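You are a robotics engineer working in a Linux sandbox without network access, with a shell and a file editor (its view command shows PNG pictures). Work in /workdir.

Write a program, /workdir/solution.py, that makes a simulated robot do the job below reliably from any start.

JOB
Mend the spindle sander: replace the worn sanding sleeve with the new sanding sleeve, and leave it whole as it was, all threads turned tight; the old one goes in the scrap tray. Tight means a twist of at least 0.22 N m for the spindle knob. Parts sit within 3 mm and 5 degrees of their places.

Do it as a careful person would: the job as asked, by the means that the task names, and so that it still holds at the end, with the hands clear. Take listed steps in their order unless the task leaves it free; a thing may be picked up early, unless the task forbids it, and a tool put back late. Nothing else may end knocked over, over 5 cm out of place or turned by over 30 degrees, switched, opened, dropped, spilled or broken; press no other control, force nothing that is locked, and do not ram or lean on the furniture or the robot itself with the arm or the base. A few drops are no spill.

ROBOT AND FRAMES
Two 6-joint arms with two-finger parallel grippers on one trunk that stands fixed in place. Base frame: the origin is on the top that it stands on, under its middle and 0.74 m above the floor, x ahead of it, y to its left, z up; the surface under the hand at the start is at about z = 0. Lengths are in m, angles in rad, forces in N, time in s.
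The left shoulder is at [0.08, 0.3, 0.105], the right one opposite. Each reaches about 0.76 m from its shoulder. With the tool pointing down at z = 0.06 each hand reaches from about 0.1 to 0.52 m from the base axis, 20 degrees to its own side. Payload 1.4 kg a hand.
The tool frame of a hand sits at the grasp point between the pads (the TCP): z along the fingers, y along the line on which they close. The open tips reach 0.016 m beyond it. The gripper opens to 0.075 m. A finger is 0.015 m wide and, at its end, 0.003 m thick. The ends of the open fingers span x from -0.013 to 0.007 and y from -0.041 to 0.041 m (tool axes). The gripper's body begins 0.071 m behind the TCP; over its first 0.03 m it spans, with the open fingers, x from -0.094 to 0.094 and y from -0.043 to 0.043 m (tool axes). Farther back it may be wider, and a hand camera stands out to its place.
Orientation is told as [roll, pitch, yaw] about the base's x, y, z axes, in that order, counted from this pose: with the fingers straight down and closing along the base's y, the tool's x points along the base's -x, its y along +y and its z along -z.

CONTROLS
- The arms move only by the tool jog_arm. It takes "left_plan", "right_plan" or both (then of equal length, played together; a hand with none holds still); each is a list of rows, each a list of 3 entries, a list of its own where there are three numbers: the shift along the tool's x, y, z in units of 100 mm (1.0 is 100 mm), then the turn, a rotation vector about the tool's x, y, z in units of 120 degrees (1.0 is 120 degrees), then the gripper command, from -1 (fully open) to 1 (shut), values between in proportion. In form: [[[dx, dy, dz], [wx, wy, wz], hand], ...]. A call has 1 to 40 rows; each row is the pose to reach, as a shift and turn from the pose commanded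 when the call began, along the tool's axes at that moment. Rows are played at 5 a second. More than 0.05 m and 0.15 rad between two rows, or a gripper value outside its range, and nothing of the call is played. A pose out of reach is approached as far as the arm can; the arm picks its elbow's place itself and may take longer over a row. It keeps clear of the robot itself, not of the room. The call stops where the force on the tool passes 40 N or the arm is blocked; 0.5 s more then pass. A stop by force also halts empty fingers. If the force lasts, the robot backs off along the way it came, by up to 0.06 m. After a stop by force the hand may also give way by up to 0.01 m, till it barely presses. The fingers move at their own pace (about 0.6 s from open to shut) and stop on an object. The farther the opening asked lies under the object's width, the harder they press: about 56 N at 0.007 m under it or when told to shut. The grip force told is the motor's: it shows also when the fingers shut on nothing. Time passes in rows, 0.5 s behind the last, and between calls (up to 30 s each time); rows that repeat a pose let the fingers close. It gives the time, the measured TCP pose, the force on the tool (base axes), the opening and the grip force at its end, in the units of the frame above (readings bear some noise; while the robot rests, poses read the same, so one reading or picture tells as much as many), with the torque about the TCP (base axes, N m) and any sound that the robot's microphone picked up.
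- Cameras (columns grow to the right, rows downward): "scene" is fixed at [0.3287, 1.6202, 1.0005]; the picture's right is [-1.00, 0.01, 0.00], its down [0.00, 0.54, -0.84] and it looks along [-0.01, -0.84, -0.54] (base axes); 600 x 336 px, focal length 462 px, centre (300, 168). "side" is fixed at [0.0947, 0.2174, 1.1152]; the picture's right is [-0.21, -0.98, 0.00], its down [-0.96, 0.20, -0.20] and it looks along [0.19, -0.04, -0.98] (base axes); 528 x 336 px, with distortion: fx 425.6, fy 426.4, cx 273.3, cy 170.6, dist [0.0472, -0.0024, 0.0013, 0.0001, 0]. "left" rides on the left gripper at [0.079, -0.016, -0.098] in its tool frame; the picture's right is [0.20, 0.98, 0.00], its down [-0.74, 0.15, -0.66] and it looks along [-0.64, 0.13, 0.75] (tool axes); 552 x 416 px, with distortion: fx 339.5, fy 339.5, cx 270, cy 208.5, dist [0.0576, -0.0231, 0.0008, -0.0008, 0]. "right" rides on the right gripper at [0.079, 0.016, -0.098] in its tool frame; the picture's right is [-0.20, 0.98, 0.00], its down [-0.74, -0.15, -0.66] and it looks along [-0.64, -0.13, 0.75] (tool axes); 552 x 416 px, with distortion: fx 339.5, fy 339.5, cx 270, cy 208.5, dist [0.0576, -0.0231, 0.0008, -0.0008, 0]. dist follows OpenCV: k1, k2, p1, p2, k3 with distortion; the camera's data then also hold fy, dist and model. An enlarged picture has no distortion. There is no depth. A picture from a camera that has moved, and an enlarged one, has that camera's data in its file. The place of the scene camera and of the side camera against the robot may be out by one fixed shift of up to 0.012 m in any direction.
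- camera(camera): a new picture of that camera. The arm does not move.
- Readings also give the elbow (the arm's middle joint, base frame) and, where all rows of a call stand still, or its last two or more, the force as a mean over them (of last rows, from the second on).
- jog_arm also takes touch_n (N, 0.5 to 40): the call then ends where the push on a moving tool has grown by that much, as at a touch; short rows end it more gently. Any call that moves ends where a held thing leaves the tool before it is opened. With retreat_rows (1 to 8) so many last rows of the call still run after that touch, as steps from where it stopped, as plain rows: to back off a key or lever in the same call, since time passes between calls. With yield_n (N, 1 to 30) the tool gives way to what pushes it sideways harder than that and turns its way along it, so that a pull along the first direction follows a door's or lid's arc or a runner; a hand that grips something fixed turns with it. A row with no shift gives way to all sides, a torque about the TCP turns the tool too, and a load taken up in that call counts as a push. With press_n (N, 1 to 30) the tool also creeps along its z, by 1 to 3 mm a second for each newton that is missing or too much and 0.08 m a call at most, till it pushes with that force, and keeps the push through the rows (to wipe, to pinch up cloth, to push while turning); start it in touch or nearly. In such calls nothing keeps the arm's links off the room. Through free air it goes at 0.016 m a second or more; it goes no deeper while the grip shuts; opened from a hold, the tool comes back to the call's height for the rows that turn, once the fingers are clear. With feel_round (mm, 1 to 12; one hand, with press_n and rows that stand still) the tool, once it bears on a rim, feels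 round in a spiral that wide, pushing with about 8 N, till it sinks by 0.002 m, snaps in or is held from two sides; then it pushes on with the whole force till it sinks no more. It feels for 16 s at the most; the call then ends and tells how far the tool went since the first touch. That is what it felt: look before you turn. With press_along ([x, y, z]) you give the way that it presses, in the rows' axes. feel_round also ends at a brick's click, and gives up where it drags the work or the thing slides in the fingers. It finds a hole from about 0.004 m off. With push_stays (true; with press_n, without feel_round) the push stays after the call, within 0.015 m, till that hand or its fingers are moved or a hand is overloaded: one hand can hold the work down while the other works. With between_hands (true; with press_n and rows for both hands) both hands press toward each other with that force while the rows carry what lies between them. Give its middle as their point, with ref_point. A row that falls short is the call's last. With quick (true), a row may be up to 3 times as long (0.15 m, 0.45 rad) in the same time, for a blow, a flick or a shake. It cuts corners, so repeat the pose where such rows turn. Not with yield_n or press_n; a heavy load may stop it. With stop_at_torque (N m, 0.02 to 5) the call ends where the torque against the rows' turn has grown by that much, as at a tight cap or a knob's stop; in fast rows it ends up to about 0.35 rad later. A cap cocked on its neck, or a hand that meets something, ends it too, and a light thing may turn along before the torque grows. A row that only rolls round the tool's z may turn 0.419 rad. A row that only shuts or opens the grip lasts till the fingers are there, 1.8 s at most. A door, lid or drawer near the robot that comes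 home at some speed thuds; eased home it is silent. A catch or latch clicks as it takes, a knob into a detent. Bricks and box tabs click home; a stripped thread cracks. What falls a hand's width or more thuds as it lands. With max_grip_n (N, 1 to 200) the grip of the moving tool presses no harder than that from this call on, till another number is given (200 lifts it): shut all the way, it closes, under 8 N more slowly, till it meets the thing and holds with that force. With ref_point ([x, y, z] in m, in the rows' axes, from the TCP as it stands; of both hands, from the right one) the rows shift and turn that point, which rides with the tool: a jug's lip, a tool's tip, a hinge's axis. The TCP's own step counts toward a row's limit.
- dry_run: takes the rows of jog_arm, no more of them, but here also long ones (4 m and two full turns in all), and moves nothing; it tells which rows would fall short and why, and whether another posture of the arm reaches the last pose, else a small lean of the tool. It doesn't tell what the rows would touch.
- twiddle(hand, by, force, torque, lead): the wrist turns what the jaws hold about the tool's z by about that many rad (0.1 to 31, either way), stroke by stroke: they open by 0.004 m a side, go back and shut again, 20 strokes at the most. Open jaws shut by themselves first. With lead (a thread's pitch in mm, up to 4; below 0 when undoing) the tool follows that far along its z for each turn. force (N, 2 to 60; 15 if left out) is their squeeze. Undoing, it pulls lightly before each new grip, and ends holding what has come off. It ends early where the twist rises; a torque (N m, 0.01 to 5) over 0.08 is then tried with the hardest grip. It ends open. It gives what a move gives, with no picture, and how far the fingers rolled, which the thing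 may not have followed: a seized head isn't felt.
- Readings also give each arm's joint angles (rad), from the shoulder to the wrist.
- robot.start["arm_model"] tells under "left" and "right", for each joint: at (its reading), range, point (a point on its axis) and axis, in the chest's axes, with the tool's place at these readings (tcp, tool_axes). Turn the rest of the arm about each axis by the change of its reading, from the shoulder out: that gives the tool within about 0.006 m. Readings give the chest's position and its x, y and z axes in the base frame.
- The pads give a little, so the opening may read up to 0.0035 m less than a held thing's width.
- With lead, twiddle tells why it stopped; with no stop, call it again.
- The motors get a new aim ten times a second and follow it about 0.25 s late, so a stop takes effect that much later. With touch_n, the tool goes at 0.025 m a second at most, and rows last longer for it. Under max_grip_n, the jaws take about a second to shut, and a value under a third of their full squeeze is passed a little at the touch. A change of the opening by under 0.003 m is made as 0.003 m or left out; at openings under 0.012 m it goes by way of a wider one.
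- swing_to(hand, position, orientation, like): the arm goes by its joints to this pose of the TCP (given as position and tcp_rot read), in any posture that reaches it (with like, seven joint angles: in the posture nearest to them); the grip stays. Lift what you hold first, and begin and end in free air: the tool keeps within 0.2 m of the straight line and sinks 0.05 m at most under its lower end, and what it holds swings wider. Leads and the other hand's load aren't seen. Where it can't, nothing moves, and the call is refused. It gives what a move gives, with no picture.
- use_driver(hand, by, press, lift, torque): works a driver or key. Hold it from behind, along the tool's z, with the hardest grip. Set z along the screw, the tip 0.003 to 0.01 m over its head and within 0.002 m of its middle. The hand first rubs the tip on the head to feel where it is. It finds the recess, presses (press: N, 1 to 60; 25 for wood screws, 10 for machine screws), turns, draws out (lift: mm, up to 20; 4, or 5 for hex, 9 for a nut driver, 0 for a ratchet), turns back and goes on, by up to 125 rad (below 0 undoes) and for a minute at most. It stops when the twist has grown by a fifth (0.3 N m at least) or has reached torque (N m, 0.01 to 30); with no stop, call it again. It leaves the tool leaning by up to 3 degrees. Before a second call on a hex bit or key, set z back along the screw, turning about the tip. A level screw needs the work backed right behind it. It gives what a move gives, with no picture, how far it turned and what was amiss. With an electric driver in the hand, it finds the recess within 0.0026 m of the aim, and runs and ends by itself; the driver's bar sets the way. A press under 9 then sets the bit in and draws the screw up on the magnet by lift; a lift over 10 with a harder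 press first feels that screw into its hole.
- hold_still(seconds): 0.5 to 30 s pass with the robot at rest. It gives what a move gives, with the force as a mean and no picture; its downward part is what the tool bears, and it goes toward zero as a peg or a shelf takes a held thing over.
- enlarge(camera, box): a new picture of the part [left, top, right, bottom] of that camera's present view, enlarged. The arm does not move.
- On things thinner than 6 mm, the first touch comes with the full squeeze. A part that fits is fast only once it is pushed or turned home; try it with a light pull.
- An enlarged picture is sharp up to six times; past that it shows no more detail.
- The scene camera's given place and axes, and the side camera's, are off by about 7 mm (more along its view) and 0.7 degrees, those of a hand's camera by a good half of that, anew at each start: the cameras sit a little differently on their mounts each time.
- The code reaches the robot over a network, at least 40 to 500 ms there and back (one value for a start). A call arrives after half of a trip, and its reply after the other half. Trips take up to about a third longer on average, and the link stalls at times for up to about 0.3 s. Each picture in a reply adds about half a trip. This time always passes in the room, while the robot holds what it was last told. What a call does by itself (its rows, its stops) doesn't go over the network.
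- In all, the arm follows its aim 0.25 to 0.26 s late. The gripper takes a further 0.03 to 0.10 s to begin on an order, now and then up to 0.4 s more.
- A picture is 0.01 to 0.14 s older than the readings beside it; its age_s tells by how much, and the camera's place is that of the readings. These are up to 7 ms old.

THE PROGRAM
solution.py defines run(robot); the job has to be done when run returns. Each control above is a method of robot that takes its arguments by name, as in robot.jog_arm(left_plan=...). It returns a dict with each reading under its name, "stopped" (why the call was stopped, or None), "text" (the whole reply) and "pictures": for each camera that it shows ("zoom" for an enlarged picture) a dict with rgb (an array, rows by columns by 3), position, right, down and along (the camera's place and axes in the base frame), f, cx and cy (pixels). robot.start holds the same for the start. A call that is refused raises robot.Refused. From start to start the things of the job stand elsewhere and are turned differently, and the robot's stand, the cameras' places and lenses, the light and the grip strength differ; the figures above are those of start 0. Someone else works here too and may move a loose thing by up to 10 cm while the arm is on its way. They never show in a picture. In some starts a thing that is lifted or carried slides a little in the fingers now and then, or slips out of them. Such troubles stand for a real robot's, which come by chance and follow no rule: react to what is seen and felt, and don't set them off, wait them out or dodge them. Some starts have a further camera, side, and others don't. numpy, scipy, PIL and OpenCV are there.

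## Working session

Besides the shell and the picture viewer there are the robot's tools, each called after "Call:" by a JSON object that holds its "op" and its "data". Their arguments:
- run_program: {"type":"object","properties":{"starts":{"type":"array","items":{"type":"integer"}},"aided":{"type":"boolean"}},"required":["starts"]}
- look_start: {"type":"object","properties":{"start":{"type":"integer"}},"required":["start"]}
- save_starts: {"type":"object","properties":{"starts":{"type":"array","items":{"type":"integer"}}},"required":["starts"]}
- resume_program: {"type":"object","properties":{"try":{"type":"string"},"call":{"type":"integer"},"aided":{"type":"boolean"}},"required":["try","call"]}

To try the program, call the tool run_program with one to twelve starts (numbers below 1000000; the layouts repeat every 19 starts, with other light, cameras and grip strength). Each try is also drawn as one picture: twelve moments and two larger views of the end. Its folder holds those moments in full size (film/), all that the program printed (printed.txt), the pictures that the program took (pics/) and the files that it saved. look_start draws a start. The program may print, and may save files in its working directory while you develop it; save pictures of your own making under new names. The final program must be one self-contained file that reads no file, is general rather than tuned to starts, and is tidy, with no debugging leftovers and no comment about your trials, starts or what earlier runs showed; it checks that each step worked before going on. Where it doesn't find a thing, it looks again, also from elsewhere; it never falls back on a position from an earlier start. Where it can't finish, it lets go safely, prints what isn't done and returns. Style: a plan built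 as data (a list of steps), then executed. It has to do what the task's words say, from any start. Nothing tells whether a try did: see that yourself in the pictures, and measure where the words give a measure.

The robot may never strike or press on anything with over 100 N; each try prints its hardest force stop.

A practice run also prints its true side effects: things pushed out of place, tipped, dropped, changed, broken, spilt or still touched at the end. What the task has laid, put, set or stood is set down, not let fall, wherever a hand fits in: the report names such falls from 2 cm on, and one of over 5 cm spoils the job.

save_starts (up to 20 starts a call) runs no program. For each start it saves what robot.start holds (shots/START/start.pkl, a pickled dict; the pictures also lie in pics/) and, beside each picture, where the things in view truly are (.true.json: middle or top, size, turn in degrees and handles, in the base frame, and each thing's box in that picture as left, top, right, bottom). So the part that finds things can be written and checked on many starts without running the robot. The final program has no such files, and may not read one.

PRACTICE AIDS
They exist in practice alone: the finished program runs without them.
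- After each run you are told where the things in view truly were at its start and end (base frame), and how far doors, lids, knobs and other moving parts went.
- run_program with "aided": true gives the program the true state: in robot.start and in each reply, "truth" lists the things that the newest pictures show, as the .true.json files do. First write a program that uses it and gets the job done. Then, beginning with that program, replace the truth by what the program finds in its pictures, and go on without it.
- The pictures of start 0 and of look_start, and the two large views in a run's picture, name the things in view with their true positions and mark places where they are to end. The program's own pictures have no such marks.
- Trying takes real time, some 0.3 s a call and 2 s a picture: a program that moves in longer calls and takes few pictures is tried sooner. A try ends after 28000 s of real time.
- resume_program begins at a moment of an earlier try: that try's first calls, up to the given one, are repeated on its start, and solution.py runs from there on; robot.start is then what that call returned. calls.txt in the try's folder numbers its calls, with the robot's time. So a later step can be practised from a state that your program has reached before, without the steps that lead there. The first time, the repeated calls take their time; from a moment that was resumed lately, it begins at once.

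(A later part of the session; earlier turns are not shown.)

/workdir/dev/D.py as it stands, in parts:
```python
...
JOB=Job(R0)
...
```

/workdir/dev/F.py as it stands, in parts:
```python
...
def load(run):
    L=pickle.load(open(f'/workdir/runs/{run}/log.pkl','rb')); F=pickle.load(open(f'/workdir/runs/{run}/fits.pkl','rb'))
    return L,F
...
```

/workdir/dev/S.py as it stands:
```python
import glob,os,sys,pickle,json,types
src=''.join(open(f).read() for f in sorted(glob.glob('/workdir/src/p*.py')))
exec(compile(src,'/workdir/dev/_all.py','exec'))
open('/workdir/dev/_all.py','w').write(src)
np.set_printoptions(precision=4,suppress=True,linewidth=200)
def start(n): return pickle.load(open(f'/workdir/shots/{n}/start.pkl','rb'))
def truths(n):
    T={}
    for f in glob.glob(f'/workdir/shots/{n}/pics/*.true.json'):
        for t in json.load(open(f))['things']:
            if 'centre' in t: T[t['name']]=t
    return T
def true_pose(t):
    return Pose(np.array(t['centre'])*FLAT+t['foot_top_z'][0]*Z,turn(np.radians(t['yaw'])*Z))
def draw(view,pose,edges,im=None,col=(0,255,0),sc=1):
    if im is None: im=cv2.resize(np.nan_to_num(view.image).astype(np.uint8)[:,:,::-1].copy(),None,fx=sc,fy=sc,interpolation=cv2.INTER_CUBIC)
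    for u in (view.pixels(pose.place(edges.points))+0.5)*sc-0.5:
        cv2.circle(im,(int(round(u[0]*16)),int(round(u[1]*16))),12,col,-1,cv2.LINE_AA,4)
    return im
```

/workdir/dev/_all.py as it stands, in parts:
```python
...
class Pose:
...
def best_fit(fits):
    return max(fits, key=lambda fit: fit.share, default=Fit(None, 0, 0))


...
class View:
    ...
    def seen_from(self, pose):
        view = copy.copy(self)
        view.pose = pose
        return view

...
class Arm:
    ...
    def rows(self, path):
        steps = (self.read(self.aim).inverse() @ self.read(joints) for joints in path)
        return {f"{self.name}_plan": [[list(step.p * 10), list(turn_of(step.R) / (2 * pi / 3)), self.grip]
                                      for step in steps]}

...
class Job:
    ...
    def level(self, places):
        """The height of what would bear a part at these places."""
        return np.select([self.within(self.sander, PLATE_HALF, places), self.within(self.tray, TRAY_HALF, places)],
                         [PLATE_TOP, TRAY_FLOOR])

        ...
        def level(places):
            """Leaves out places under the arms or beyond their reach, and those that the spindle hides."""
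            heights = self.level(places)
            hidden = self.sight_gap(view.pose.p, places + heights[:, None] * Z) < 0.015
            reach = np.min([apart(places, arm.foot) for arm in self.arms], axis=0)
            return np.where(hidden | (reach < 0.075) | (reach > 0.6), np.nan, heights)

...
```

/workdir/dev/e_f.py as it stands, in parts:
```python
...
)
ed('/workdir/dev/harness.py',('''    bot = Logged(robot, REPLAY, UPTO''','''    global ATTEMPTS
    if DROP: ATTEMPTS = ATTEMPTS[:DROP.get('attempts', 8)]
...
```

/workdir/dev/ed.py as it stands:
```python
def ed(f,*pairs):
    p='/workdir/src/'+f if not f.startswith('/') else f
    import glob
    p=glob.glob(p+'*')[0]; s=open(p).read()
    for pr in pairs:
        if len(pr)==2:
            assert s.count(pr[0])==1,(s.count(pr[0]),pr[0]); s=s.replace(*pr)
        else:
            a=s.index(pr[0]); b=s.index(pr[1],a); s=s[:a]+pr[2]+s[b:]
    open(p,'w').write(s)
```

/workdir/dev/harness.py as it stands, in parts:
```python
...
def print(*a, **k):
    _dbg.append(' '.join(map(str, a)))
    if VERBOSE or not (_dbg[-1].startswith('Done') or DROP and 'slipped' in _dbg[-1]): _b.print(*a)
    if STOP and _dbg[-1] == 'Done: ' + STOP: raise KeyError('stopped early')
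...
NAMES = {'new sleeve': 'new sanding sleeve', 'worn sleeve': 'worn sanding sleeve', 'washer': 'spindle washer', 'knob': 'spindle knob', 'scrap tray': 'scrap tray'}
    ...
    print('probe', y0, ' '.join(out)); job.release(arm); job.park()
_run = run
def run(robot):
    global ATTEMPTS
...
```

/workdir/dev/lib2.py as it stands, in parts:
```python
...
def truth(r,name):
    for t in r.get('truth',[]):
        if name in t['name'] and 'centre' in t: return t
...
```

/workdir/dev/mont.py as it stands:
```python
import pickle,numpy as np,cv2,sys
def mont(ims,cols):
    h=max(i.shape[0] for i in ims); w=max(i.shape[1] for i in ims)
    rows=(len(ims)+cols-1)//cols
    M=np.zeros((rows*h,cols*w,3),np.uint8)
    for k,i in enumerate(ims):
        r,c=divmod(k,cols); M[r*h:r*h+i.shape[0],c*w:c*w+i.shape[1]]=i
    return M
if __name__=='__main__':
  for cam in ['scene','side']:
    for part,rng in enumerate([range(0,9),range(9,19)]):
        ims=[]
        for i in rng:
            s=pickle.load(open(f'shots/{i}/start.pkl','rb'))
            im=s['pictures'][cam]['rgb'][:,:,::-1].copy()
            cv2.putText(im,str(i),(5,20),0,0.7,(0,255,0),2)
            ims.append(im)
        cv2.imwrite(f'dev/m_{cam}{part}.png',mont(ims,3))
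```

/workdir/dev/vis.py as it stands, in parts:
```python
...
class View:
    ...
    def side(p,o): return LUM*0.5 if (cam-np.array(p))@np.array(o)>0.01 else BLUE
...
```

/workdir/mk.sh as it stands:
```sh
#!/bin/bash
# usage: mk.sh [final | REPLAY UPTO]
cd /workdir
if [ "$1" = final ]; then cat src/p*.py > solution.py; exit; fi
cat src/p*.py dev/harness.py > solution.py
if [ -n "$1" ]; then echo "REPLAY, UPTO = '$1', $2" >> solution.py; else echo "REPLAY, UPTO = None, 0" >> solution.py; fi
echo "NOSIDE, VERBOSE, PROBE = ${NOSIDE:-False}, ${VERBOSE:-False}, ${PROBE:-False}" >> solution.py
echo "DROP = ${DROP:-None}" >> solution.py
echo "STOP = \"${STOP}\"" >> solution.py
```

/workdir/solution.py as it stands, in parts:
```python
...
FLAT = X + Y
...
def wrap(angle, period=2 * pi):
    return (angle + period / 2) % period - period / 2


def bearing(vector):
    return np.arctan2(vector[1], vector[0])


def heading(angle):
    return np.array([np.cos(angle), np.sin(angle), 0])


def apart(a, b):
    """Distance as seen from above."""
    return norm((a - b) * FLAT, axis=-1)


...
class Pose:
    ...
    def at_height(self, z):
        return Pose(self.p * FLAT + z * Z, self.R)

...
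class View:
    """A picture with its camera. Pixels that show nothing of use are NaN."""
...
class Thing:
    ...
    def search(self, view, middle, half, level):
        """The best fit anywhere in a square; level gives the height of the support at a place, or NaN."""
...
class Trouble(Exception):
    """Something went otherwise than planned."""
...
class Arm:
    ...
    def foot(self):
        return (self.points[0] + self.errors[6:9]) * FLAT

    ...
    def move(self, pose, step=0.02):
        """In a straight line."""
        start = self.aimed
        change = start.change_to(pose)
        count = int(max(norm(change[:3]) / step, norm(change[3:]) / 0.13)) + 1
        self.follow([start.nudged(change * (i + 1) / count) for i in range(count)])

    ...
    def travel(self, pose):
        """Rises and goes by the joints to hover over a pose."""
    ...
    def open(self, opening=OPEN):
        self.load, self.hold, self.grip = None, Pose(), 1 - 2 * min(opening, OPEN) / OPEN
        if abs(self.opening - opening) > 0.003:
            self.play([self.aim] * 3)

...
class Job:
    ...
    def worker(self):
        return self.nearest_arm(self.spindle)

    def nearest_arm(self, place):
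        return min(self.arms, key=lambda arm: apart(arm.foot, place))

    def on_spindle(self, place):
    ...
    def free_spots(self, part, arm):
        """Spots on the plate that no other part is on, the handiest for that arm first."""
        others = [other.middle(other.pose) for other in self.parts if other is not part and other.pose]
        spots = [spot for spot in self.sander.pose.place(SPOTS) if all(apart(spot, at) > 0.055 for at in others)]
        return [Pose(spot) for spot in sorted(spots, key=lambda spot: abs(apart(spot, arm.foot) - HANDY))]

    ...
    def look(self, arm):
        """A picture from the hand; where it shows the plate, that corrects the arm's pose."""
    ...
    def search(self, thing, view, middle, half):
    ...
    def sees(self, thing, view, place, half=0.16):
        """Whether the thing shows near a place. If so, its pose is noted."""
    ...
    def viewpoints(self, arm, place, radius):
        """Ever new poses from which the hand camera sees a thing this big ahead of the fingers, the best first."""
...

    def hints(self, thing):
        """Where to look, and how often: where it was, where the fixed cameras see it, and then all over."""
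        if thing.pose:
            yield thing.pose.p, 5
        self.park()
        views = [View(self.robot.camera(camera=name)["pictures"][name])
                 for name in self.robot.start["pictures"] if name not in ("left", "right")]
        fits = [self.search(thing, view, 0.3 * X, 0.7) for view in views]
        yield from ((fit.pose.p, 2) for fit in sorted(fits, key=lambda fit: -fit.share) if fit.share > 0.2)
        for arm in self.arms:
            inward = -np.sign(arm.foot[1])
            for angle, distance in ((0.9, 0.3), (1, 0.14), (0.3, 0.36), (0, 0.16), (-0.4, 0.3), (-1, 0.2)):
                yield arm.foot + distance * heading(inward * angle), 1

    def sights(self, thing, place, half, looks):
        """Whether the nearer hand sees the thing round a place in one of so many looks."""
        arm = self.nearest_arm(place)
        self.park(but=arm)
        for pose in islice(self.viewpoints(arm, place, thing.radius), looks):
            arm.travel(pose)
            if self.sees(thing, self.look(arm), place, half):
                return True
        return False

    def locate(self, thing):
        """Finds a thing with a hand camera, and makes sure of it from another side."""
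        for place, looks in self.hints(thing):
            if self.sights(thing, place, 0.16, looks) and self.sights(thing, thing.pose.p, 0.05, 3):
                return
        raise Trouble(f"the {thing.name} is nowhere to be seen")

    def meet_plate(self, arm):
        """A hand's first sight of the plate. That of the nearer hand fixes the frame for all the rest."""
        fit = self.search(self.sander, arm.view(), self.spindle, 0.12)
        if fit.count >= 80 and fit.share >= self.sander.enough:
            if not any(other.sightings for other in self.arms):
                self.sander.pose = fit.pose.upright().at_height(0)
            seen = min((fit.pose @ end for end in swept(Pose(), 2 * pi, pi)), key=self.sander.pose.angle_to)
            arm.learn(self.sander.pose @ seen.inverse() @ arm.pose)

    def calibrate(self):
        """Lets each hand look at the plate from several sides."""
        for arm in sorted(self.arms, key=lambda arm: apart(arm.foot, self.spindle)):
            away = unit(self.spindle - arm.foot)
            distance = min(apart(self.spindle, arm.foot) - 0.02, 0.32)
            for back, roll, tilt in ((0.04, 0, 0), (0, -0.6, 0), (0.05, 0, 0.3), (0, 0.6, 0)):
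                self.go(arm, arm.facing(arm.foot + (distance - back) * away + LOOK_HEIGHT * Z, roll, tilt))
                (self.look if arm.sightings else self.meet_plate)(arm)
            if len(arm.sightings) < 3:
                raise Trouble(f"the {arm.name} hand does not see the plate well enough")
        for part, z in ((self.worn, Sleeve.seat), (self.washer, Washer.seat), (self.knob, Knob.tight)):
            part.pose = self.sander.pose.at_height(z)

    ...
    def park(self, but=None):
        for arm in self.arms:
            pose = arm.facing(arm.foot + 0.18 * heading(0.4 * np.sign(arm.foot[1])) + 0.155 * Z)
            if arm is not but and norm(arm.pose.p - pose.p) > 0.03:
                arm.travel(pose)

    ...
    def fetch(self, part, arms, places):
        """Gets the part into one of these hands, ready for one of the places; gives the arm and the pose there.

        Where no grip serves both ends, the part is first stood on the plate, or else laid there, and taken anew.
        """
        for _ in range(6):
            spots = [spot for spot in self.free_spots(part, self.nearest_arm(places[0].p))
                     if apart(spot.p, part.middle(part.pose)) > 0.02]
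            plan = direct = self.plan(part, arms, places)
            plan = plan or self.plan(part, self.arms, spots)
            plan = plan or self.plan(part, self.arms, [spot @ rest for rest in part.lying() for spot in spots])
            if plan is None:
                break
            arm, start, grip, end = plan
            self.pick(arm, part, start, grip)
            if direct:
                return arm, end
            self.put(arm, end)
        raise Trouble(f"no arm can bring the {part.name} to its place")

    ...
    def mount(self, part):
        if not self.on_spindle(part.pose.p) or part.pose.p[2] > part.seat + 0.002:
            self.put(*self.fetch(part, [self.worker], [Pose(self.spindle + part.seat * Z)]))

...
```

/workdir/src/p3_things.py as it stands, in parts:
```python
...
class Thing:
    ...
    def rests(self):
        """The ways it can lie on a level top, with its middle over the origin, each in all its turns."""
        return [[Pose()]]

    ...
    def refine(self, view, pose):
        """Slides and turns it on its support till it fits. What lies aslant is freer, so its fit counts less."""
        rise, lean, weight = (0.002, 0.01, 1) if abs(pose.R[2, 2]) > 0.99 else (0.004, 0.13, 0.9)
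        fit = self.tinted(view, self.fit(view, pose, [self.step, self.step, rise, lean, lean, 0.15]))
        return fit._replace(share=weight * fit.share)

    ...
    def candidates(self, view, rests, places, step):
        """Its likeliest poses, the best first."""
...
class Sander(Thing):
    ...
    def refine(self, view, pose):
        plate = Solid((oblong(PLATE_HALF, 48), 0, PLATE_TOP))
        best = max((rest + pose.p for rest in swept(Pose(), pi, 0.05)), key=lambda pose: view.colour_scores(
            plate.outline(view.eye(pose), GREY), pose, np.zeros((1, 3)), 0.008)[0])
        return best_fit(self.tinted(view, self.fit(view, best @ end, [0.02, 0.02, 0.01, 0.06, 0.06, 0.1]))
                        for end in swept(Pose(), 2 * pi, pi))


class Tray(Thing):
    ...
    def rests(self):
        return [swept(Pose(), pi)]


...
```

```bash
cd /workdir/dev; python - <<'EOF'
from ed import ed
ed('p5',('''    def nearest_arm(self, place):
        return min(self.arms, key=lambda arm: apart(arm.foot, place))
''','''    def arms_from(self, place):
        return sorted(self.arms, key=lambda arm: apart(arm.foot, place))
'''),
('return self.nearest_arm(self.spindle)','return self.arms_from(self.spindle)[0]'),
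('self.free_spots(part, self.nearest_arm(places[0].p))','self.free_spots(part, self.arms_from(places[0].p)[0])'),
('for arm in sorted(self.arms, key=lambda arm: apart(arm.foot, self.spindle)):','for arm in self.arms_from(self.spindle):'),
('''    def hints(self, thing):''','''    def meet_plate''','''    def hints(self, thing):
        """Who is to look where, how often: where it was, where the fixed cameras see it, and then all over."""
        if thing.pose:
            yield from zip(self.arms_from(thing.pose.p), [thing.pose.p] * 2, (5, 2))
        self.park()
        views = [View(self.robot.camera(camera=name)["pictures"][name])
                 for name in self.robot.start["pictures"] if name not in ("left", "right")]
        for fit in sorted((self.search(thing, view, 0.3 * X, 0.7) for view in views), key=lambda fit: -fit.share):
            if fit.share > 0.2:
                yield self.arms_from(fit.pose.p)[0], fit.pose.p, 2
        for arm in self.arms:
            inward = -np.sign(arm.foot[1])
            for angle, distance in ((0.9, 0.3), (1, 0.14), (0.3, 0.36), (0, 0.16), (-0.4, 0.3), (-1, 0.2)):
                yield arm, arm.foot + distance * heading(inward * angle), 1

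    def sights(self, arm, thing, place, half, looks):
        """Whether that hand sees the thing round a place in one of so many looks."""
        self.park(but=arm)
        for pose in islice(self.viewpoints(arm, place, thing.radius), looks):
            arm.travel(pose)
            if self.sees(thing, self.look(arm), place, half):
                return True
        return False

    def locate(self, thing):
        """Finds a thing with a hand camera, and makes sure of it from another side."""
        for arm, place, looks in self.hints(thing):
            if self.sights(arm, thing, place, 0.16, looks) and self.sights(arm, thing, thing.pose.p, 0.05, 3):
                return
        raise Trouble(f"the {thing.name} is nowhere to be seen")

'''))
ed('/workdir/dev/harness.py',('''_run = run
''','''_steps = steps
def steps(job):
    plan = _steps(job)
    if not EXP: return plan
    bot = job.robot; rng = np.random.default_rng(int(abs(bot.start['left_position'][0] * 1e4 + bot.start['right_position'][2] * 1e7)) + EXP.get('seed', 0))
    part = getattr(job, EXP['part']); S = dict(dropped=False)
    def drop_and_mount(part):
        if not S['dropped']:
            arm, end = job.fetch(part, [job.worker], job.free_spots(part, job.worker))
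            b = bearing(arm.foot - job.spindle) + rng.uniform(-1, 1) * EXP.get('span', 2.2); r = rng.uniform(*EXP['r'])
            at = (job.spindle + r * heading(b)) * FLAT + rng.uniform(0.09, 0.11) * Z
            arm.move(arm.aimed + (at - (arm.aimed @ arm.hold).p)); S.update(dropped=True, call=len(bot.log), t=bot.log[-1][2]['time'])
            part.pose, part.fallen = (arm.pose @ arm.hold).at_height(0), True; arm.open(part.width + 0.016)
            S['head'] = f'EXP r {r*1e3:.0f} b {np.degrees(wrap(b)):.0f} call {S["call"]}'
            raise Trouble('let fall')
        if 'head' in S:
            t = bot.truth.get(NAMES[part.name]); c = (np.array(t['centre']) - [x for x in bot.start['truth'] if x['name'] in ('spindle knob', 'spindle washer', 'worn sanding sleeve')][0]['centre']) * 1e3
            print(S.pop('head'), f"-> ({c[0]:.0f},{c[1]:.0f}) z {t['centre'][2]*1e3:.0f} tilt {t['tilt']} found in {bot.log[-1][2].get('time', 0) - S['t']:.0f} s")
        job.mount(part); S['dropped'] = False
    out = []
    for step in plan:
        out.append(step)
        if step[0] in EXP['after']: out += [('x', drop_and_mount, part)] * EXP['n']
        if step[0] == EXP['after'][-1]: break
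    return out
_run = run
'''),("_dbg[-1].startswith('Done') or","_dbg[-1].startswith(('Done', 'x: let fall')) or"))
EOF
cd ..; echo 'echo "EXP = ${EXP:-None}" >> solution.py' >> mk.sh; grep -n nearest_arm src/* dev/harness.py; EXP="dict(part='washer',r=(0.022,0.04),n=5,after=['lay the knob aside','put the washer back'])" ./mk.sh; python -m py_compile solution.py; tail -4 solution.py
```

```text
NOSIDE, VERBOSE, PROBE = False, False, False
DROP = None
STOP = ""
EXP = dict(part='washer',r=(0.022,0.04),n=5,after=['lay the knob aside','put the washer back'])
```

Call:
{"op": "run_program", "data": {"starts": [3016,2002], "aided": true}}

```text
start 3016: the program ran to its end; ended at 3196 s after 1108 calls; force stops 0; side effects: none; picture: runs/043_start3016/film.png
truly, at the start (base frame, m): new sanding sleeve middle [0.461, -0.058, 0.025], turned 95.0 degrees; spindle washer middle [0.27, -0.035, 0.061], turned -90.0 degrees; spindle knob middle [0.27, -0.035, 0.077], turned -90.0 degrees; worn sanding sleeve middle [0.27, -0.035, 0.033], turned -90.0 degrees; scrap tray top [0.398, 0.252, 0.004], turned -52.0 degrees; scrap tray middle [0.398, 0.252, 0.02], turned -52.0 degrees; wide sanding sleeve middle [0.36, -0.375, 0.025], turned -90.0 degrees; maple shelf bracket middle [0.698, 0.383, 0.01], turned -82.0 degrees; cherry shelf bracket middle [0.694, -0.465, 0.01], turned -104.0 degrees; spindle sander leaflet middle [0.661, -0.002, 0.133], turned -78.0 degrees
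truly, at the end (base frame, m): sanding drum middle [0.27, -0.034, 0.033], turned -89.0 degrees; new sanding sleeve middle [0.271, -0.034, 0.033], turned -11.0 degrees; spindle washer middle [0.05, -0.962, 0.024], turned -102.0 degrees; spindle knob middle [0.405, -0.152, 0.014], turned -79.0 degrees; worn sanding sleeve middle [0.396, 0.253, 0.029], turned -24.0 degrees; scrap tray top [0.398, 0.252, 0.004], turned -52.0 degrees; scrap tray middle [0.398, 0.252, 0.02], turned -52.0 degrees; wide sanding sleeve middle [0.36, -0.375, 0.025], turned -90.0 degrees; spindle sander leaflet middle [0.661, -0.002, 0.133], turned -78.0 degrees
EXP r 31 b -103 call 186 -> (-13,-58) z 16 tilt 180 found in -337 s
EXP r 31 b -39 call 253 -> (43,-41) z 16 tilt 0 found in -423 s
EXP r 29 b -84 call 323 -> (0,0) z 61 tilt 0 found in -525 s
EXP r 29 b -167 call 392 -> (-79,-21) z 11 tilt 23 found in -632 s
EXP r 32 b -90 call 459 -> (-4,-67) z 16 tilt 180 found in -720 s
x: the washer slipped out of the fingers
x: the washer slipped out of the fingers
EXP r 25 b -107 call 730 -> (-220,-927) z 24 tilt 90 found in -1046 s
x: the washer is not where it should be
x: the washer is not where it should be
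x: the washer is not where it should be
x: the washer is not where it should be
x: the washer is nowhere to be seen
x: the washer is not where it should be
x: the washer is not where it should be
Not done: x; x; x; x; x
calls 1109 pictures 223 cpu 2072

start 2002: the program ran to its end; ended at 1320 s after 963 calls; force stops 0; side effects: none; picture: runs/043_start2002/film.png
truly, at the start (base frame, m): new sanding sleeve middle [0.25, -0.136, 0.025], turned -152.0 degrees; spindle washer middle [0.27, 0.165, 0.061], turned -90.0 degrees; spindle knob middle [0.27, 0.165, 0.077], turned -90.0 degrees; worn sanding sleeve middle [0.27, 0.165, 0.033], turned -90.0 degrees; scrap tray top [0.39, 0.397, 0.004], turned -115.0 degrees; scrap tray middle [0.39, 0.397, 0.02], turned -115.0 degrees; wide sanding sleeve middle [0.36, -0.175, 0.025], turned -90.0 degrees; spindle sander leaflet middle [0.664, 0.174, 0.133], turned -97.0 degrees; cherry shelf bracket middle [0.694, -0.265, 0.01], turned -104.0 degrees; maple shelf bracket middle [0.698, 0.583, 0.01], turned -82.0 degrees
truly, at the end (base frame, m): new sanding sleeve middle [0.271, 0.164, 0.033], turned -123.0 degrees; spindle washer middle [0.271, 0.165, 0.061], turned -170.0 degrees; spindle knob middle [0.305, 0.278, 0.028], turned -179.0 degrees; worn sanding sleeve middle [0.384, 0.395, 0.029], turned -44.0 degrees; scrap tray top [0.39, 0.397, 0.004], turned -115.0 degrees; wide sanding sleeve middle [0.36, -0.175, 0.025], turned -90.0 degrees; scrap tray middle [0.39, 0.397, 0.02], turned -115.0 degrees; spindle sander leaflet middle [0.664, 0.174, 0.133], turned -97.0 degrees; pull backplate middle [0.309, -0.75, 0.026], turned -90.0 degrees; hardware board middle [0.335,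 -0.75, 0.014], turned -90.0 degrees; drawer pull middle [0.425, -0.75, 0.031], turned -90.0 degrees
EXP r 23 b 161 call 186 -> (-52,23) z 16 tilt 180 found in -336 s
EXP r 23 b 114 call 252 -> (-35,95) z 16 tilt 0 found in -414 s
EXP r 25 b -129 call 318 -> (-103,-67) z 2 tilt 180 found in -497 s
EXP r 30 b 79 call 382 -> (14,67) z 16 tilt 0 found in -578 s
EXP r 33 b 69 call 444 -> (20,71) z 16 tilt 180 found in -660 s
lay the washer aside: the washer slipped out of the fingers
EXP r 39 b -155 call 658 -> (-22,-15) z 37 tilt 100 found in -928 s
EXP r 27 b 91 call 727 -> (-7,105) z 16 tilt 0 found in -1021 s
EXP r 28 b -114 call 794 -> (-42,-120) z 16 tilt 180 found in -1102 s
EXP r 22 b 99 call 855 -> (-12,85) z 16 tilt 0 found in -1179 s
EXP r 29 b -95 call 918 -> (-16,-83) z 16 tilt 180 found in -1258 s
calls 964 pictures 144 cpu 234
```

```bash
cd /workdir; sed -i "s/ found in {bot.log\[-1\]\[2\].get('time', 0) - S\['t'\]:.0f} s/ found after {len(bot.log) - S['call']} calls/" dev/harness.py; f=runs/043_start3016/debug.txt; n=$(grep -n "Done: put the washer back" $f | cut -d: -f1); tail -n +$n $f | grep -v "sight" | awk '!/search|spindle washer/ || ($5+0>=0.57)' | cut -c1-170 | head -70; echo; f=runs/043_start2002/debug.txt; n=$(grep -n "Done: put the washer back" $f | cut -d: -f1); tail -n +$n $f | grep -v "sight" | cut -c1-170 | head -42
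```

```text
Done: put the washer back
   [714] plan washer right grip [0. 0. 6.] tilt 0 from [266.1 -25.   58.7] roll -0.13 to [ 233.4 -125.6   14. ] roll -0.24
   [717] spindle washer share 0.80 n 65 at [266.1 -25.1  59.1] tilt 0.0 err [ 0.1 -0.6  0.2] yaw -5.0 truetilt 180 z [0.059, 0.063]
   [723] lower left 0.1 lag [1.2 0.3 1. ] miss [-0.5 -1.1 -0.1]
   [724] spindle washer share 0.80 n 69 at [266.1 -25.1  58.8] tilt 0.0 err [ 0.1 -0.6 -0.1] yaw -5.0 truetilt 180 z [0.059, 0.063]
   [726] closed right on washer 0.045
x: let fall
   [755] search washer share 0.70 n 54 at [279.4 -69.1  22.6] tilt 2.5 err [229.5 884.4   0.7] yaw -102.0 truetilt 90 z [-0.008, 0.055]
   [761] search washer share 0.65 n 51 at [308.4 -49.6  21.3] tilt 3.3 err [258.4 903.9  -0.6] yaw -102.0 truetilt 90 z [-0.008, 0.055]
EXP r 25 b -107 call 730 -> (-220,-927) z 24 tilt 90 found in -1046 s
   [764] plan washer right grip [0. 0. 6.] tilt 0 from [308.4 -49.6  21.3] roll -0.65 to [266.  -25.5  59. ] roll -0.13
x: the washer is not where it should be
   [789] search washer share 0.63 n 36 at [289.3 -61.   30.5] tilt 67.7 err [240.7 891.    7.2] yaw -102.0 truetilt 90 z [-0.008, 0.055]
   [792] search washer share 0.69 n 44 at [303.7 -47.1  23.7] tilt 2.3 err [253.8 906.3   1.8] yaw -102.0 truetilt 90 z [-0.008, 0.055]
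   [795] plan washer right grip [0. 0. 6.] tilt 0 from [303.7 -47.1  23.7] roll -0.78 to [266.  -25.5  59. ] roll -0.91
x: the washer is not where it should be
   [826] search washer share 0.69 n 38 at [ 382.1 -408.7   20.6] tilt 77.5 
   [826] search washer share 0.71 n 55 at [281.5 -33.5  33.1] tilt 54.2 
   [842] search washer share 0.60 n 24 at [287.2 -61.1  30.3] tilt 64.9 
   [845] search washer share 0.67 n 46 at [303.9 -48.   23.1] tilt 3.3 
   [848] plan washer right grip [0. 0. 6.] tilt 0 from [303.9 -48.   23.1] roll 1.72 to [266.  -25.5  59. ] roll 0.92
x: the washer is not where it should be
   [876] search washer share 0.70 n 46 at [303.3 -50.   21.2] tilt 3.4 
   [888] search washer share 0.70 n 47 at [ 15.5 -20.5   9.5] tilt 40.5 
   [888] search washer share 0.72 n 58 at [281.4 -33.4  33.1] tilt 54.3 
   [904] search washer share 0.62 n 32 at [288.6 -61.8  30.3] tilt 68.2 
   [907] search washer share 0.66 n 48 at [308.  -51.4  19.2] tilt 5.3 
   [910] plan washer right grip [0. 0. 6.] tilt 0 from [308.  -51.4  19.2] roll -1.96 to [266.  -25.5  59. ] roll -0.13
x: the washer is not where it should be
   [950] search washer share 0.70 n 48 at [ 15.6 -20.5   9.5] tilt 40.6 
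   [950] search washer share 0.72 n 55 at [281.5 -33.5  33.1] tilt 54.3 
x: the washer is nowhere to be seen
   [1034] search washer share 0.65 n 37 at [ 14.9 -18.9  12.7] tilt 35.7 
   [1034] search washer share 0.72 n 55 at [281.5 -33.5  33.1] tilt 54.2 
   [1050] search washer share 0.59 n 30 at [286.8 -60.4  30.1] tilt 61.9 
   [1053] search washer share 0.67 n 48 at [305.8 -49.2  21.6] tilt 3.4 
   [1056] plan washer right grip [0. 0. 6.] tilt 0 from [305.8 -49.2  21.6] roll -0.78 to [266.  -25.5  59. ] roll 0.40
x: the washer is not where it should be
   [1077] search washer share 0.64 n 48 at [307.7 -36.4  23. ] tilt 4.0 
   [1093] search washer share 0.67 n 50 at [303.6 -50.3  20.5] tilt 3.5 
   [1099] search washer share 0.72 n 46 at [277.5 -73.5  22.1] tilt 2.3 err [227.4 879.9   0.2] yaw -102.0 truetilt 90 z [-0.008, 0.055]
   [1102] plan washer right grip [0. 0. 6.] tilt 0 from [277.5 -73.5  22.1] roll 0.93 to [266.  -25.5  59. ] roll -0.13
x: the washer is not where it should be
Not done: x; x; x; x; x
calls 1109 pictures 223 cpu 2072

Done: put the washer back
   [642] plan washer left grip [0. 0. 6.] tilt 0 from [269.6 182.2  58.5] roll -0.11 to [239.6  81.7  14. ] roll 0.09
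   [645] spindle washer share 0.78 n 65 at [269.5 182.2  58.9] tilt 0.1 err [-0.5 -0.2  0. ] yaw 163.0 truetilt 180 z [0.059, 0.063]
   [651] lower left -0.5 lag [ 0.2 -0.1  1.9] miss [ 0.  -1.1  0.5]
   [652] spindle washer share 0.92 n 72 at [269.5 182.3  58.7] tilt 0.0 err [-0.6 -0.2 -0.2] yaw 163.0 truetilt 180 z [0.059, 0.063]
   [654] closed left on washer 0.0454
x: let fall
   [663] spindle washer share 0.00 n 22 at [270.2 181.7  58.2] tilt 0.0 err [21.7 14.8 23.3] yaw 118.0 truetilt 100 z [0.004, 0.07]
   [663] search washer share 0.84 n 50 at [254.4 166.4  34. ] tilt 78.2 err [ 3.9 -0.9 -2.6] yaw 118.0 truetilt 100 z [0.004, 0.07]
   [666] spindle washer share 0.00 n 30 at [270.4 182.1  65.9] tilt 0.0 err [22.  15.1 31. ] yaw 118.0 truetilt 100 z [0.004, 0.07]
EXP r 39 b -155 call 658 -> (-22,-15) z 37 tilt 100 found in -928 s
   [669] plan washer left grip [ 5.1  0.  14. ] tilt 23 from [251.2 166.9  34. ] roll 1.01 to [270.1 182.5  59. ] roll -1.28
   [680] lower left 0.1 lag [-0.9 -0.5 -0.8] miss [-0.3 -0.6 -0.1]
   [682] closed left on washer 0.0448
   [687] hold [ 0.4  0.  15. ] washer share 0.93 n 64 at [269.3 178.3 117.7] tilt 3.8 err [0.  0.  0.8] yaw 29.0 truetilt 174 z [0.114, 0.125]
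   [689] settled [0.8 0.4 1.2]
   [696] settled [-0.6  0.7 -0.9]
   [704] lower left 0.3 lag [-0.4 -0.1  1.6] miss [ 0.1 -0.2 -0.3]
   [705] lower left 5.1 lag [-0.4  0.4  6.7] miss [-0.1 -0.6 -5.1]
   [709] spindle washer share 1.00 n 67 at [270.2 183.2  59.7] tilt 0.0 err [ 0.2 -0.2  0.8] yaw 30.0 truetilt 180 z [0.059, 0.063]
Done: x
   [711] plan washer left grip [0. 0. 6.] tilt 0 from [270.2 183.2  59.7] roll 0.12 to [239.6  81.7  14. ] roll 0.09
   [714] spindle washer share 0.80 n 64 at [270.  183.3  58.8] tilt 0.0 err [ 0.  -0.2 -0.1] yaw 30.0 truetilt 180 z [0.059, 0.063]
   [720] lower left -0.2 lag [ 1.2 -0.3  1.3] miss [-0.6  0.1  0.2]
   [721] spindle washer share 0.81 n 68 at [270.  183.4  58.8] tilt 0.0 err [-0.  -0.1 -0.1] yaw 30.0 truetilt 180 z [0.059, 0.063]
   [723] closed left on washer 0.0458
x: let fall
   [732] spindle washer share 0.00 n 23 at [271.3 181.4  57.5] tilt 0.0 err [  10.9 -105.9   43.6] yaw 31.0 truetilt 0 z [0.014, 0.018]
   [732] search washer share 0.85 n 68 at [261.8 287.9  12.8] tilt 0.3 err [ 1.4  0.6 -1.1] yaw 31.0 truetilt 0 z [0.014, 0.018]
EXP r 27 b 91 call 727 -> (-7,105) z 16 tilt 0 found in -1021 s
   [737] plan washer left grip [ 0.  0. 13.] tilt 0 from [260.7 287.5  13.1] roll 0.01 to [270.1 182.5  59. ] roll 0.01
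   [747] lower left 2.7 lag [1.8 0.2 6.9] miss [-0.5  0.1 -2.7]
   [750] closed left on washer 0.0454
   [755] hold [ 3.   0.  16.3] washer share 0.87 n 63 at [269.5 183.3 118.8] tilt 0.2 err [ 0.5 -0.2 -0.1] yaw 14.0 truetilt 1 z [0.119, 0.124]
   [758] settled [ 0.7 -0.4  1.2]
   [763] settled [ 0.  -0.1  0. ]
   [770] lower left -1.1 lag [ 0.3 -1.1  0.3] miss [0.3 0.8 1.1]
   [772] lower left 3.8 lag [ 0.5 -1.5  8.1] miss [-0.   0.5 -3.8]
   [776] spindle washer share 0.82 n 67 at [269.4 182.8  58.6] tilt 0.1 err [ 0.3  0.3 -0.3] yaw 14.0 truetilt 0 z [0.059, 0.063]
Done: x
   [778] plan washer left grip [0. 0. 6.] tilt 0 from [269.5 182.7  58.4] roll 0.01 to [239.6  81.7  14. ] roll 0.09
   [781] spindle washer share 0.84 n 65 at [269.4 182.7  58.7] tilt 0.0 err [ 0.3  0.3 -0.2] yaw 14.0 truetilt 0 z [0.059, 0.063]
```

```bash
cd /workdir/dev; python - <<'EOF'
import pickle,numpy as np
L=pickle.load(open('/workdir/runs/043_start3016/log.pkl','rb')); last={}
for i,(n,k,r) in enumerate(L):
    if i>700 and n=='camera':
        for t in r.get('truth',[]):
            if t['name'] in('spindle knob',) and 'centre' in t and last.get(t['name'])!=t['centre']: print(i,t['name'],t['centre'],t['tilt']); last[t['name']]=t['centre']
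EOF
cat pics.py; python pics.py 043_start3016 "[724,735,755,761,792,845,1099,1053]"
```

```text
712 spindle knob [0.405, -0.152, 0.014] 180
from D import *
run=sys.argv[1]; L=pickle.load(open(f'/workdir/runs/{run}/log.pkl','rb')); ims=[]
for n in eval(sys.argv[2]):
    if L[n][0]=='camera': ims.append(label(cv2.resize(list(L[n][2]['pictures'].values())[0]['rgb'][:,:,::-1].copy(),(552,416)),f'{n}'))
cv2.imwrite('v.png',mont(ims,min(3,len(ims))))
```

View /workdir/dev/v.png

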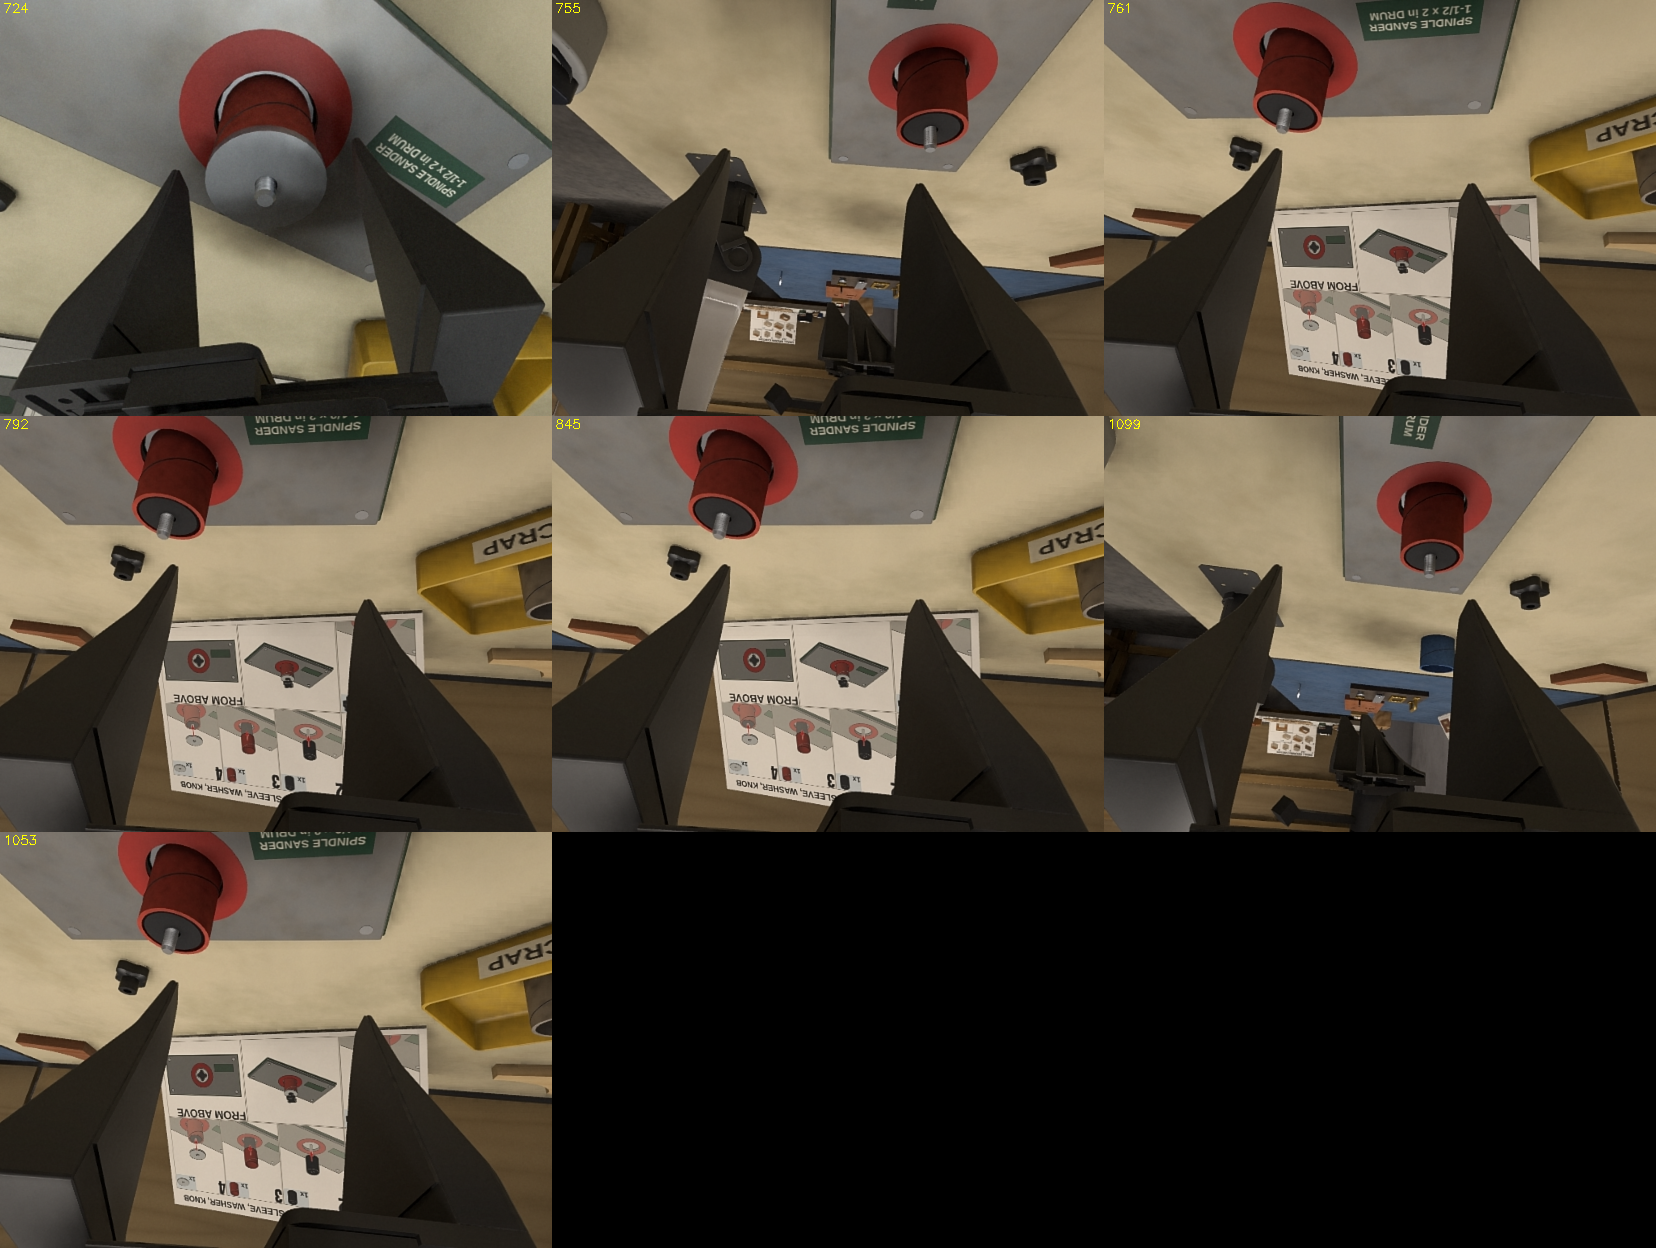

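```bash
cd /workdir/dev; python - <<'EOF'
import pickle,numpy as np
L=pickle.load(open('/workdir/runs/043_start3016/log.pkl','rb')); last={}
for i,(n,k,r) in enumerate(L[:720]):
    if i>170 and n=='camera':
        for t in r.get('truth',[]):
            if t['name'] in('spindle knob',) and 'centre' in t and last.get(t['name'])!=t['centre']: print(i,t['name'],t['centre'],t['tilt']); last[t['name']]=t['centre']
from ed import ed
ed('p3',('''        return best_fit(self.refine(view, pose) for i, rests in enumerate(self.rests())
                        for pose in islice(self.candidates(view, rests, places, step), 4 if i else 8))
''','''        fits = [self.refine(view, pose) for i, rests in enumerate(self.rests())
                for pose in islice(self.candidates(view, rests, places, step), 4 if i else 8)]
        return best_fit(fit for fit in fits if np.isfinite(level(fit.pose.p[None])))
'''))
EOF
grep -n "EXP\|slipped\|Done" ../runs/043_start3016/debug.txt | head -40; cat > t_edge3.py <<'EOF'
from D import *
L=pickle.load(open('/workdir/runs/043_start3016/log.pkl','rb')); F=pickle.load(open('/workdir/runs/043_start3016/fits.pkl','rb'))
j=JOB; j.sander.pose=Pose([0.266,-0.0255,0]); w=j.washer; w.upset=True
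for n in (755,761,789,792,842,845,876,907,1053,1077,1099):
    f=[f for f in F if f[0]==n][0]; v=View(list(L[n][2]['pictures'].values())[0]).seen_from(Pose(f[2],f[3]))
    s=j.search(w,v,j.spindle,0.07); print(n,round(s.share,2),s.pose.p.round(3),flush=True)
EOF
export OPENBLAS_NUM_THREADS=1; python t_edge3.py
```

```text
173 spindle knob [0.304, -0.134, 0.028] 0
354 spindle knob [0.405, -0.152, 0.014] 180
4:Done: find the sander
15:Done: calibrate the hands on its plate
20:Done: find the scrap tray
24:Done: find the new sleeve
98:Done: unscrew the knob
104:Done: lay the knob aside
117:EXP r 31 b -103 call 186 -> (-13,-58) z 16 tilt 180 found in -337 s
132:Done: x
146:EXP r 31 b -39 call 253 -> (43,-41) z 16 tilt 0 found in -423 s
160:Done: x
176:EXP r 29 b -84 call 323 -> (0,0) z 61 tilt 0 found in -525 s
191:Done: x
204:EXP r 29 b -167 call 392 -> (-79,-21) z 11 tilt 23 found in -632 s
219:Done: x
232:EXP r 32 b -90 call 459 -> (-4,-67) z 16 tilt 180 found in -720 s
239:x: the washer slipped out of the fingers
249:x: the washer slipped out of the fingers
267:Done: x
280:Done: lay the washer aside
291:Done: put the worn sleeve in the scrap tray
305:Done: put the new sleeve on the drum
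320:Done: put the washer back
356:EXP r 25 b -107 call 730 -> (-220,-927) z 24 tilt 90 found in -1046 s
755 0.34 [ 0.295 -0.071  0.036]
761 0.43 [0.234 0.036 0.015]
789 0.46 [0.233 0.047 0.027]
792 0.43 [0.237 0.036 0.017]
842 0.37 [ 0.216 -0.083  0.036]
845 0.43 [0.229 0.039 0.026]
876 0.24 [ 0.313 -0.086  0.037]
907 0.42 [0.235 0.037 0.02 ]
1053 0.45 [0.23  0.039 0.025]
1077 0.32 [0.302 0.014 0.02 ]
1099 0.34 [0.243 0.038 0.014]
```

```bash
cd /workdir; sed -n '160,192p;232,268p' runs/043_start3016/debug.txt | grep -v "sight\|settled" | cut -c1-165
```

```text
Done: x
   [307] plan washer right grip [0. 0. 6.] tilt 0 from [265.6 -25.8  58.9] roll -0.13 to [ 233.4 -125.6   14. ] roll -0.24
   [310] spindle washer share 0.81 n 68 at [265.6 -25.8  59. ] tilt 0.0 err [-0.4 -0.3  0.1] yaw 5.0 truetilt 0 z [0.059, 0.063]
   [316] lower left 0.3 lag [-0.3  1.2  1.1] miss [-0.1 -0.1 -0.3]
   [317] spindle washer share 0.78 n 65 at [265.6 -25.9  58.8] tilt 0.0 err [-0.4 -0.4 -0.1] yaw 5.0 truetilt 0 z [0.059, 0.063]
   [319] closed right on washer 0.0447
x: let fall
   [328] spindle washer share 0.50 n 28 at [266.1 -25.2  65.9] tilt 0.0 
   [328] search washer share 0.38 n 19 at [212.3  90.4  16.3] tilt 14.2 
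   [331] spindle washer share 0.50 n 31 at [267.8 -24.8  62.9] tilt 0.0 
   [331] search washer share 0.95 n 48 at [ 292.1 -112.4   13.7] tilt 0.1 
EXP r 29 b -84 call 323 -> (0,0) z 61 tilt 0 found in -525 s
   [336] plan washer right grip [ 0.  0. 13.] tilt 0 from [ 292.4 -111.9   13.1] roll 0.77 to [266.  -25.5  59. ] roll -0.13
   [346] lower left 3.1 lag [1.6 2.2 8.3] miss [-0.5 -0.6 -3.1]
   [349] closed right on washer 0.046
   [354] hold [-0.4 -0.1 16.3] washer share 0.79 n 64 at [266.9 -25.  120.3] tilt 0.2 err [-0.1 -0.5 -0.6] yaw -47.0 truetilt 180 z [0.121, 0.125]
   [368] lower left -0.0 lag [ 0.1  0.5 -0.4] miss [-0.8  0.1  0. ]
   [370] lower left 3.8 lag [0.1 0.9 6.9] miss [-0.2 -0.3 -3.8]
   [374] spindle washer share 0.77 n 65 at [265.8 -25.6  59.1] tilt 0.0 err [-0.2 -0.1  0.2] yaw -47.0 truetilt 180 z [0.059, 0.063]
Done: x
   [376] plan washer right grip [0. 0. 6.] tilt 0 from [265.9 -25.5  58.8] roll 0.02 to [ 233.4 -125.6   14. ] roll -0.24
EXP r 32 b -90 call 459 -> (-4,-67) z 16 tilt 180 found in -720 s
   [469] plan washer right grip [ 0.  0. 13.] tilt 0 from [262.5 -92.3  13.6] roll 0.94 to [266.  -25.5  59. ] roll -0.13
   [479] lower left 2.8 lag [0.3 1.  7.5] miss [-0.  -0.  -2.8]
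   [482] closed right on washer 0.0445
      STOP 483 stopped in row 4 (right hand): the held thing left the tool; the commanded pose is now the measured one
x: the washer slipped out of the fingers
   [489] spindle washer share 0.60 n 21 at [266.3 -25.2  66. ] tilt 0.0 err [ 6.  68.3 52.1] yaw 23.0 truetilt 180 z [0.014, 0.018]
   [494] plan washer right grip [ 0.  0. 13.] tilt 0 from [264.7 -95.4   9.8] roll -1.52 to [266.  -25.5  59. ] roll -0.91
   [503] lower left 4.0 lag [-1.   0.8  6.6] miss [ 0.5  0.3 -4. ]
   [506] closed right on washer 0.0445
      STOP 508 stopped in row 5 (right hand): the held thing left the tool; the commanded pose is now the measured one
x: the washer slipped out of the fingers
   [514] spindle washer share 0.55 n 21 at [266.4 -25.5  66.1] tilt 0.0 err [ 7.1 69.  52.2] yaw 24.0 truetilt 180 z [0.014, 0.018]
   [519] plan washer right grip [ 0.  0. 13.] tilt 0 from [264.2 -96.2   9.4] roll 1.09 to [266.  -25.5  59. ] roll 0.92
   [528] lower left 3.8 lag [1.1 0.6 5.9] miss [-0.3 -0.3 -3.8]
   [531] closed right on washer 0.0445
   [536] hold [-0.9  0.1 16.2] washer share 0.87 n 62 at [265.7 -26.9 122.1] tilt 0.6 err [-0.3 -0.4  0.2] yaw 22.0 truetilt 179 z [0.122, 0.127]
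   [545] lower left 0.3 lag [-0.1  0.   2. ] miss [-0.4 -0.1 -0.3]
   [546] lower left 4.2 lag [0.2 0.2 6.2] miss [-0.4 -0.2 -4.2]
   [550] spindle washer share 0.72 n 63 at [265.9 -25.7  59.3] tilt 0.0 err [-0.1 -0.2  0.4] yaw 22.0 truetilt 180 z [0.059, 0.063]
Done: x
   [552] plan washer right grip [0. 0. 6.] tilt 0 from [265.9 -25.7  59.3] roll -0.01 to [ 233.4 -125.6   14. ] roll -0.24
```

```bash
cd /workdir; cat > dev/t_cnt.py <<'EOF'
import re,glob,sys,numpy as np
name=sys.argv[1]; rows=[]
for f in sum((glob.glob(f'/workdir/runs/{g}/debug.txt') for g in sys.argv[2:]),[]):
    for l in open(f):
        m=re.search(r'\] (spindle|search) '+name+r' share ([\d.]+) n (\d+) at \[(.*?)\] tilt ([\d.]+) err \[(.*?)\]',l)
        if m: rows.append((m[1],float(m[2]),int(m[3]),np.linalg.norm([float(x) for x in m[6].split()])<9,f.split('/')[-2],l[:12].strip()))
for kind in('spindle','search'):
    for ok in(True,False):
        r=[x for x in rows if x[0]==kind and x[3]==ok and x[1]>0.45]
        if r: print(kind,ok,len(r),'share',np.percentile([x[1] for x in r],[0,2,10,50,90,100]).round(2),'n',np.percentile([x[2] for x in r],[0,2,10,50,90,100]),[(x[1],x[2]) for x in sorted(r,key=lambda x:x[1] if ok else -x[1])[:10]])
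EOF
python dev/t_cnt.py washer '0*'
```

```text
spindle True 284 share [0.61 0.67 0.7  0.78 0.84 1.  ] n [39. 50. 53. 62. 68. 79.] [(0.61, 50), (0.65, 57), (0.65, 39), (0.66, 53), (0.67, 49), (0.67, 54), (0.67, 50), (0.68, 53), (0.68, 51), (0.68, 53)]
spindle False 39 share [0.46 0.46 0.46 0.5  0.61 0.67] n [18.   19.52 21.   30.   39.   40.  ] [(0.67, 32), (0.64, 27), (0.64, 27), (0.63, 26), (0.6, 28), (0.6, 21), (0.6, 40), (0.59, 31), (0.57, 33), (0.55, 38)]
search True 274 share [0.46 0.72 0.84 0.97 0.99 1.  ] n [29. 43. 66. 73. 84. 88.] [(0.46, 30), (0.67, 57), (0.68, 29), (0.71, 63), (0.71, 43), (0.72, 62), (0.72, 60), (0.72, 37), (0.73, 54), (0.74, 62)]
search False 109 share [0.46 0.46 0.48 0.61 0.94 1.  ] n [ 5.    8.48 20.   38.   76.   91.  ] [(1.0, 91), (1.0, 91), (1.0, 91), (1.0, 91), (1.0, 91), (1.0, 91), (1.0, 91), (0.95, 75), (0.94, 79), (0.94, 76)]
```

```bash
cd /workdir; cat > dev/t_cnt2.py <<'EOF'
import pickle,glob,sys,numpy as np
rows=[]
for f in sum((glob.glob(f'/workdir/runs/{g}/fits.pkl') for g in sys.argv[1:]),[]):
    F=[x for x in pickle.load(open(f,'rb')) if x[1]=='washer' and np.linalg.norm(x[2])>0.14 and x[2][2]<0.5]
    for n in {x[0] for x in F}:
        b=max((x for x in F if x[0]==n),key=lambda x:x[6])
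        if b[6]>=0.57 and b[4][2]<0.05: rows.append((b[7],round(float(b[6]),2),f.split('/')[-2],n))
rows.sort(); print(len(rows),np.percentile([r[0] for r in rows],[0,2,10,50])); print(rows[:25])
EOF
python dev/t_cnt2.py '039*' '040*' '035*' '031*' '043_start2002'
```

```text
350 [19.   32.96 56.   73.  ]
[(19, 0.59, '031_start33', 757), (25, 0.59, '031_start26', 458), (29, 0.68, '031_start17', 403), (30, 0.75, '031_start33', 741), (31, 0.58, '035_start109', 492), (31, 0.61, '031_start26', 251), (31, 0.61, '035_start109', 260), (33, 0.69, '035_start109', 429), (34, 0.65, '035_start109', 560), (34, 0.73, '031_start33', 416), (36, 0.72, '031_start33', 611), (37, 0.72, '031_start17', 391), (38, 0.67, '031_start33', 351), (40, 0.71, '031_start33', 546), (40, 0.79, '031_start17', 397), (41, 0.74, '031_start33', 330), (43, 0.7, '031_start33', 481), (43, 0.75, '031_start17', 374), (43, 0.81, '031_start17', 381), (44, 0.69, '031_start33', 676), (47, 0.8, '031_start17', 388), (48, 0.83, '031_start17', 377), (49, 0.85, '035_start109', 462), (49, 0.87, '035_start109', 399), (49, 1.0, '043_start2002', 449)]
```

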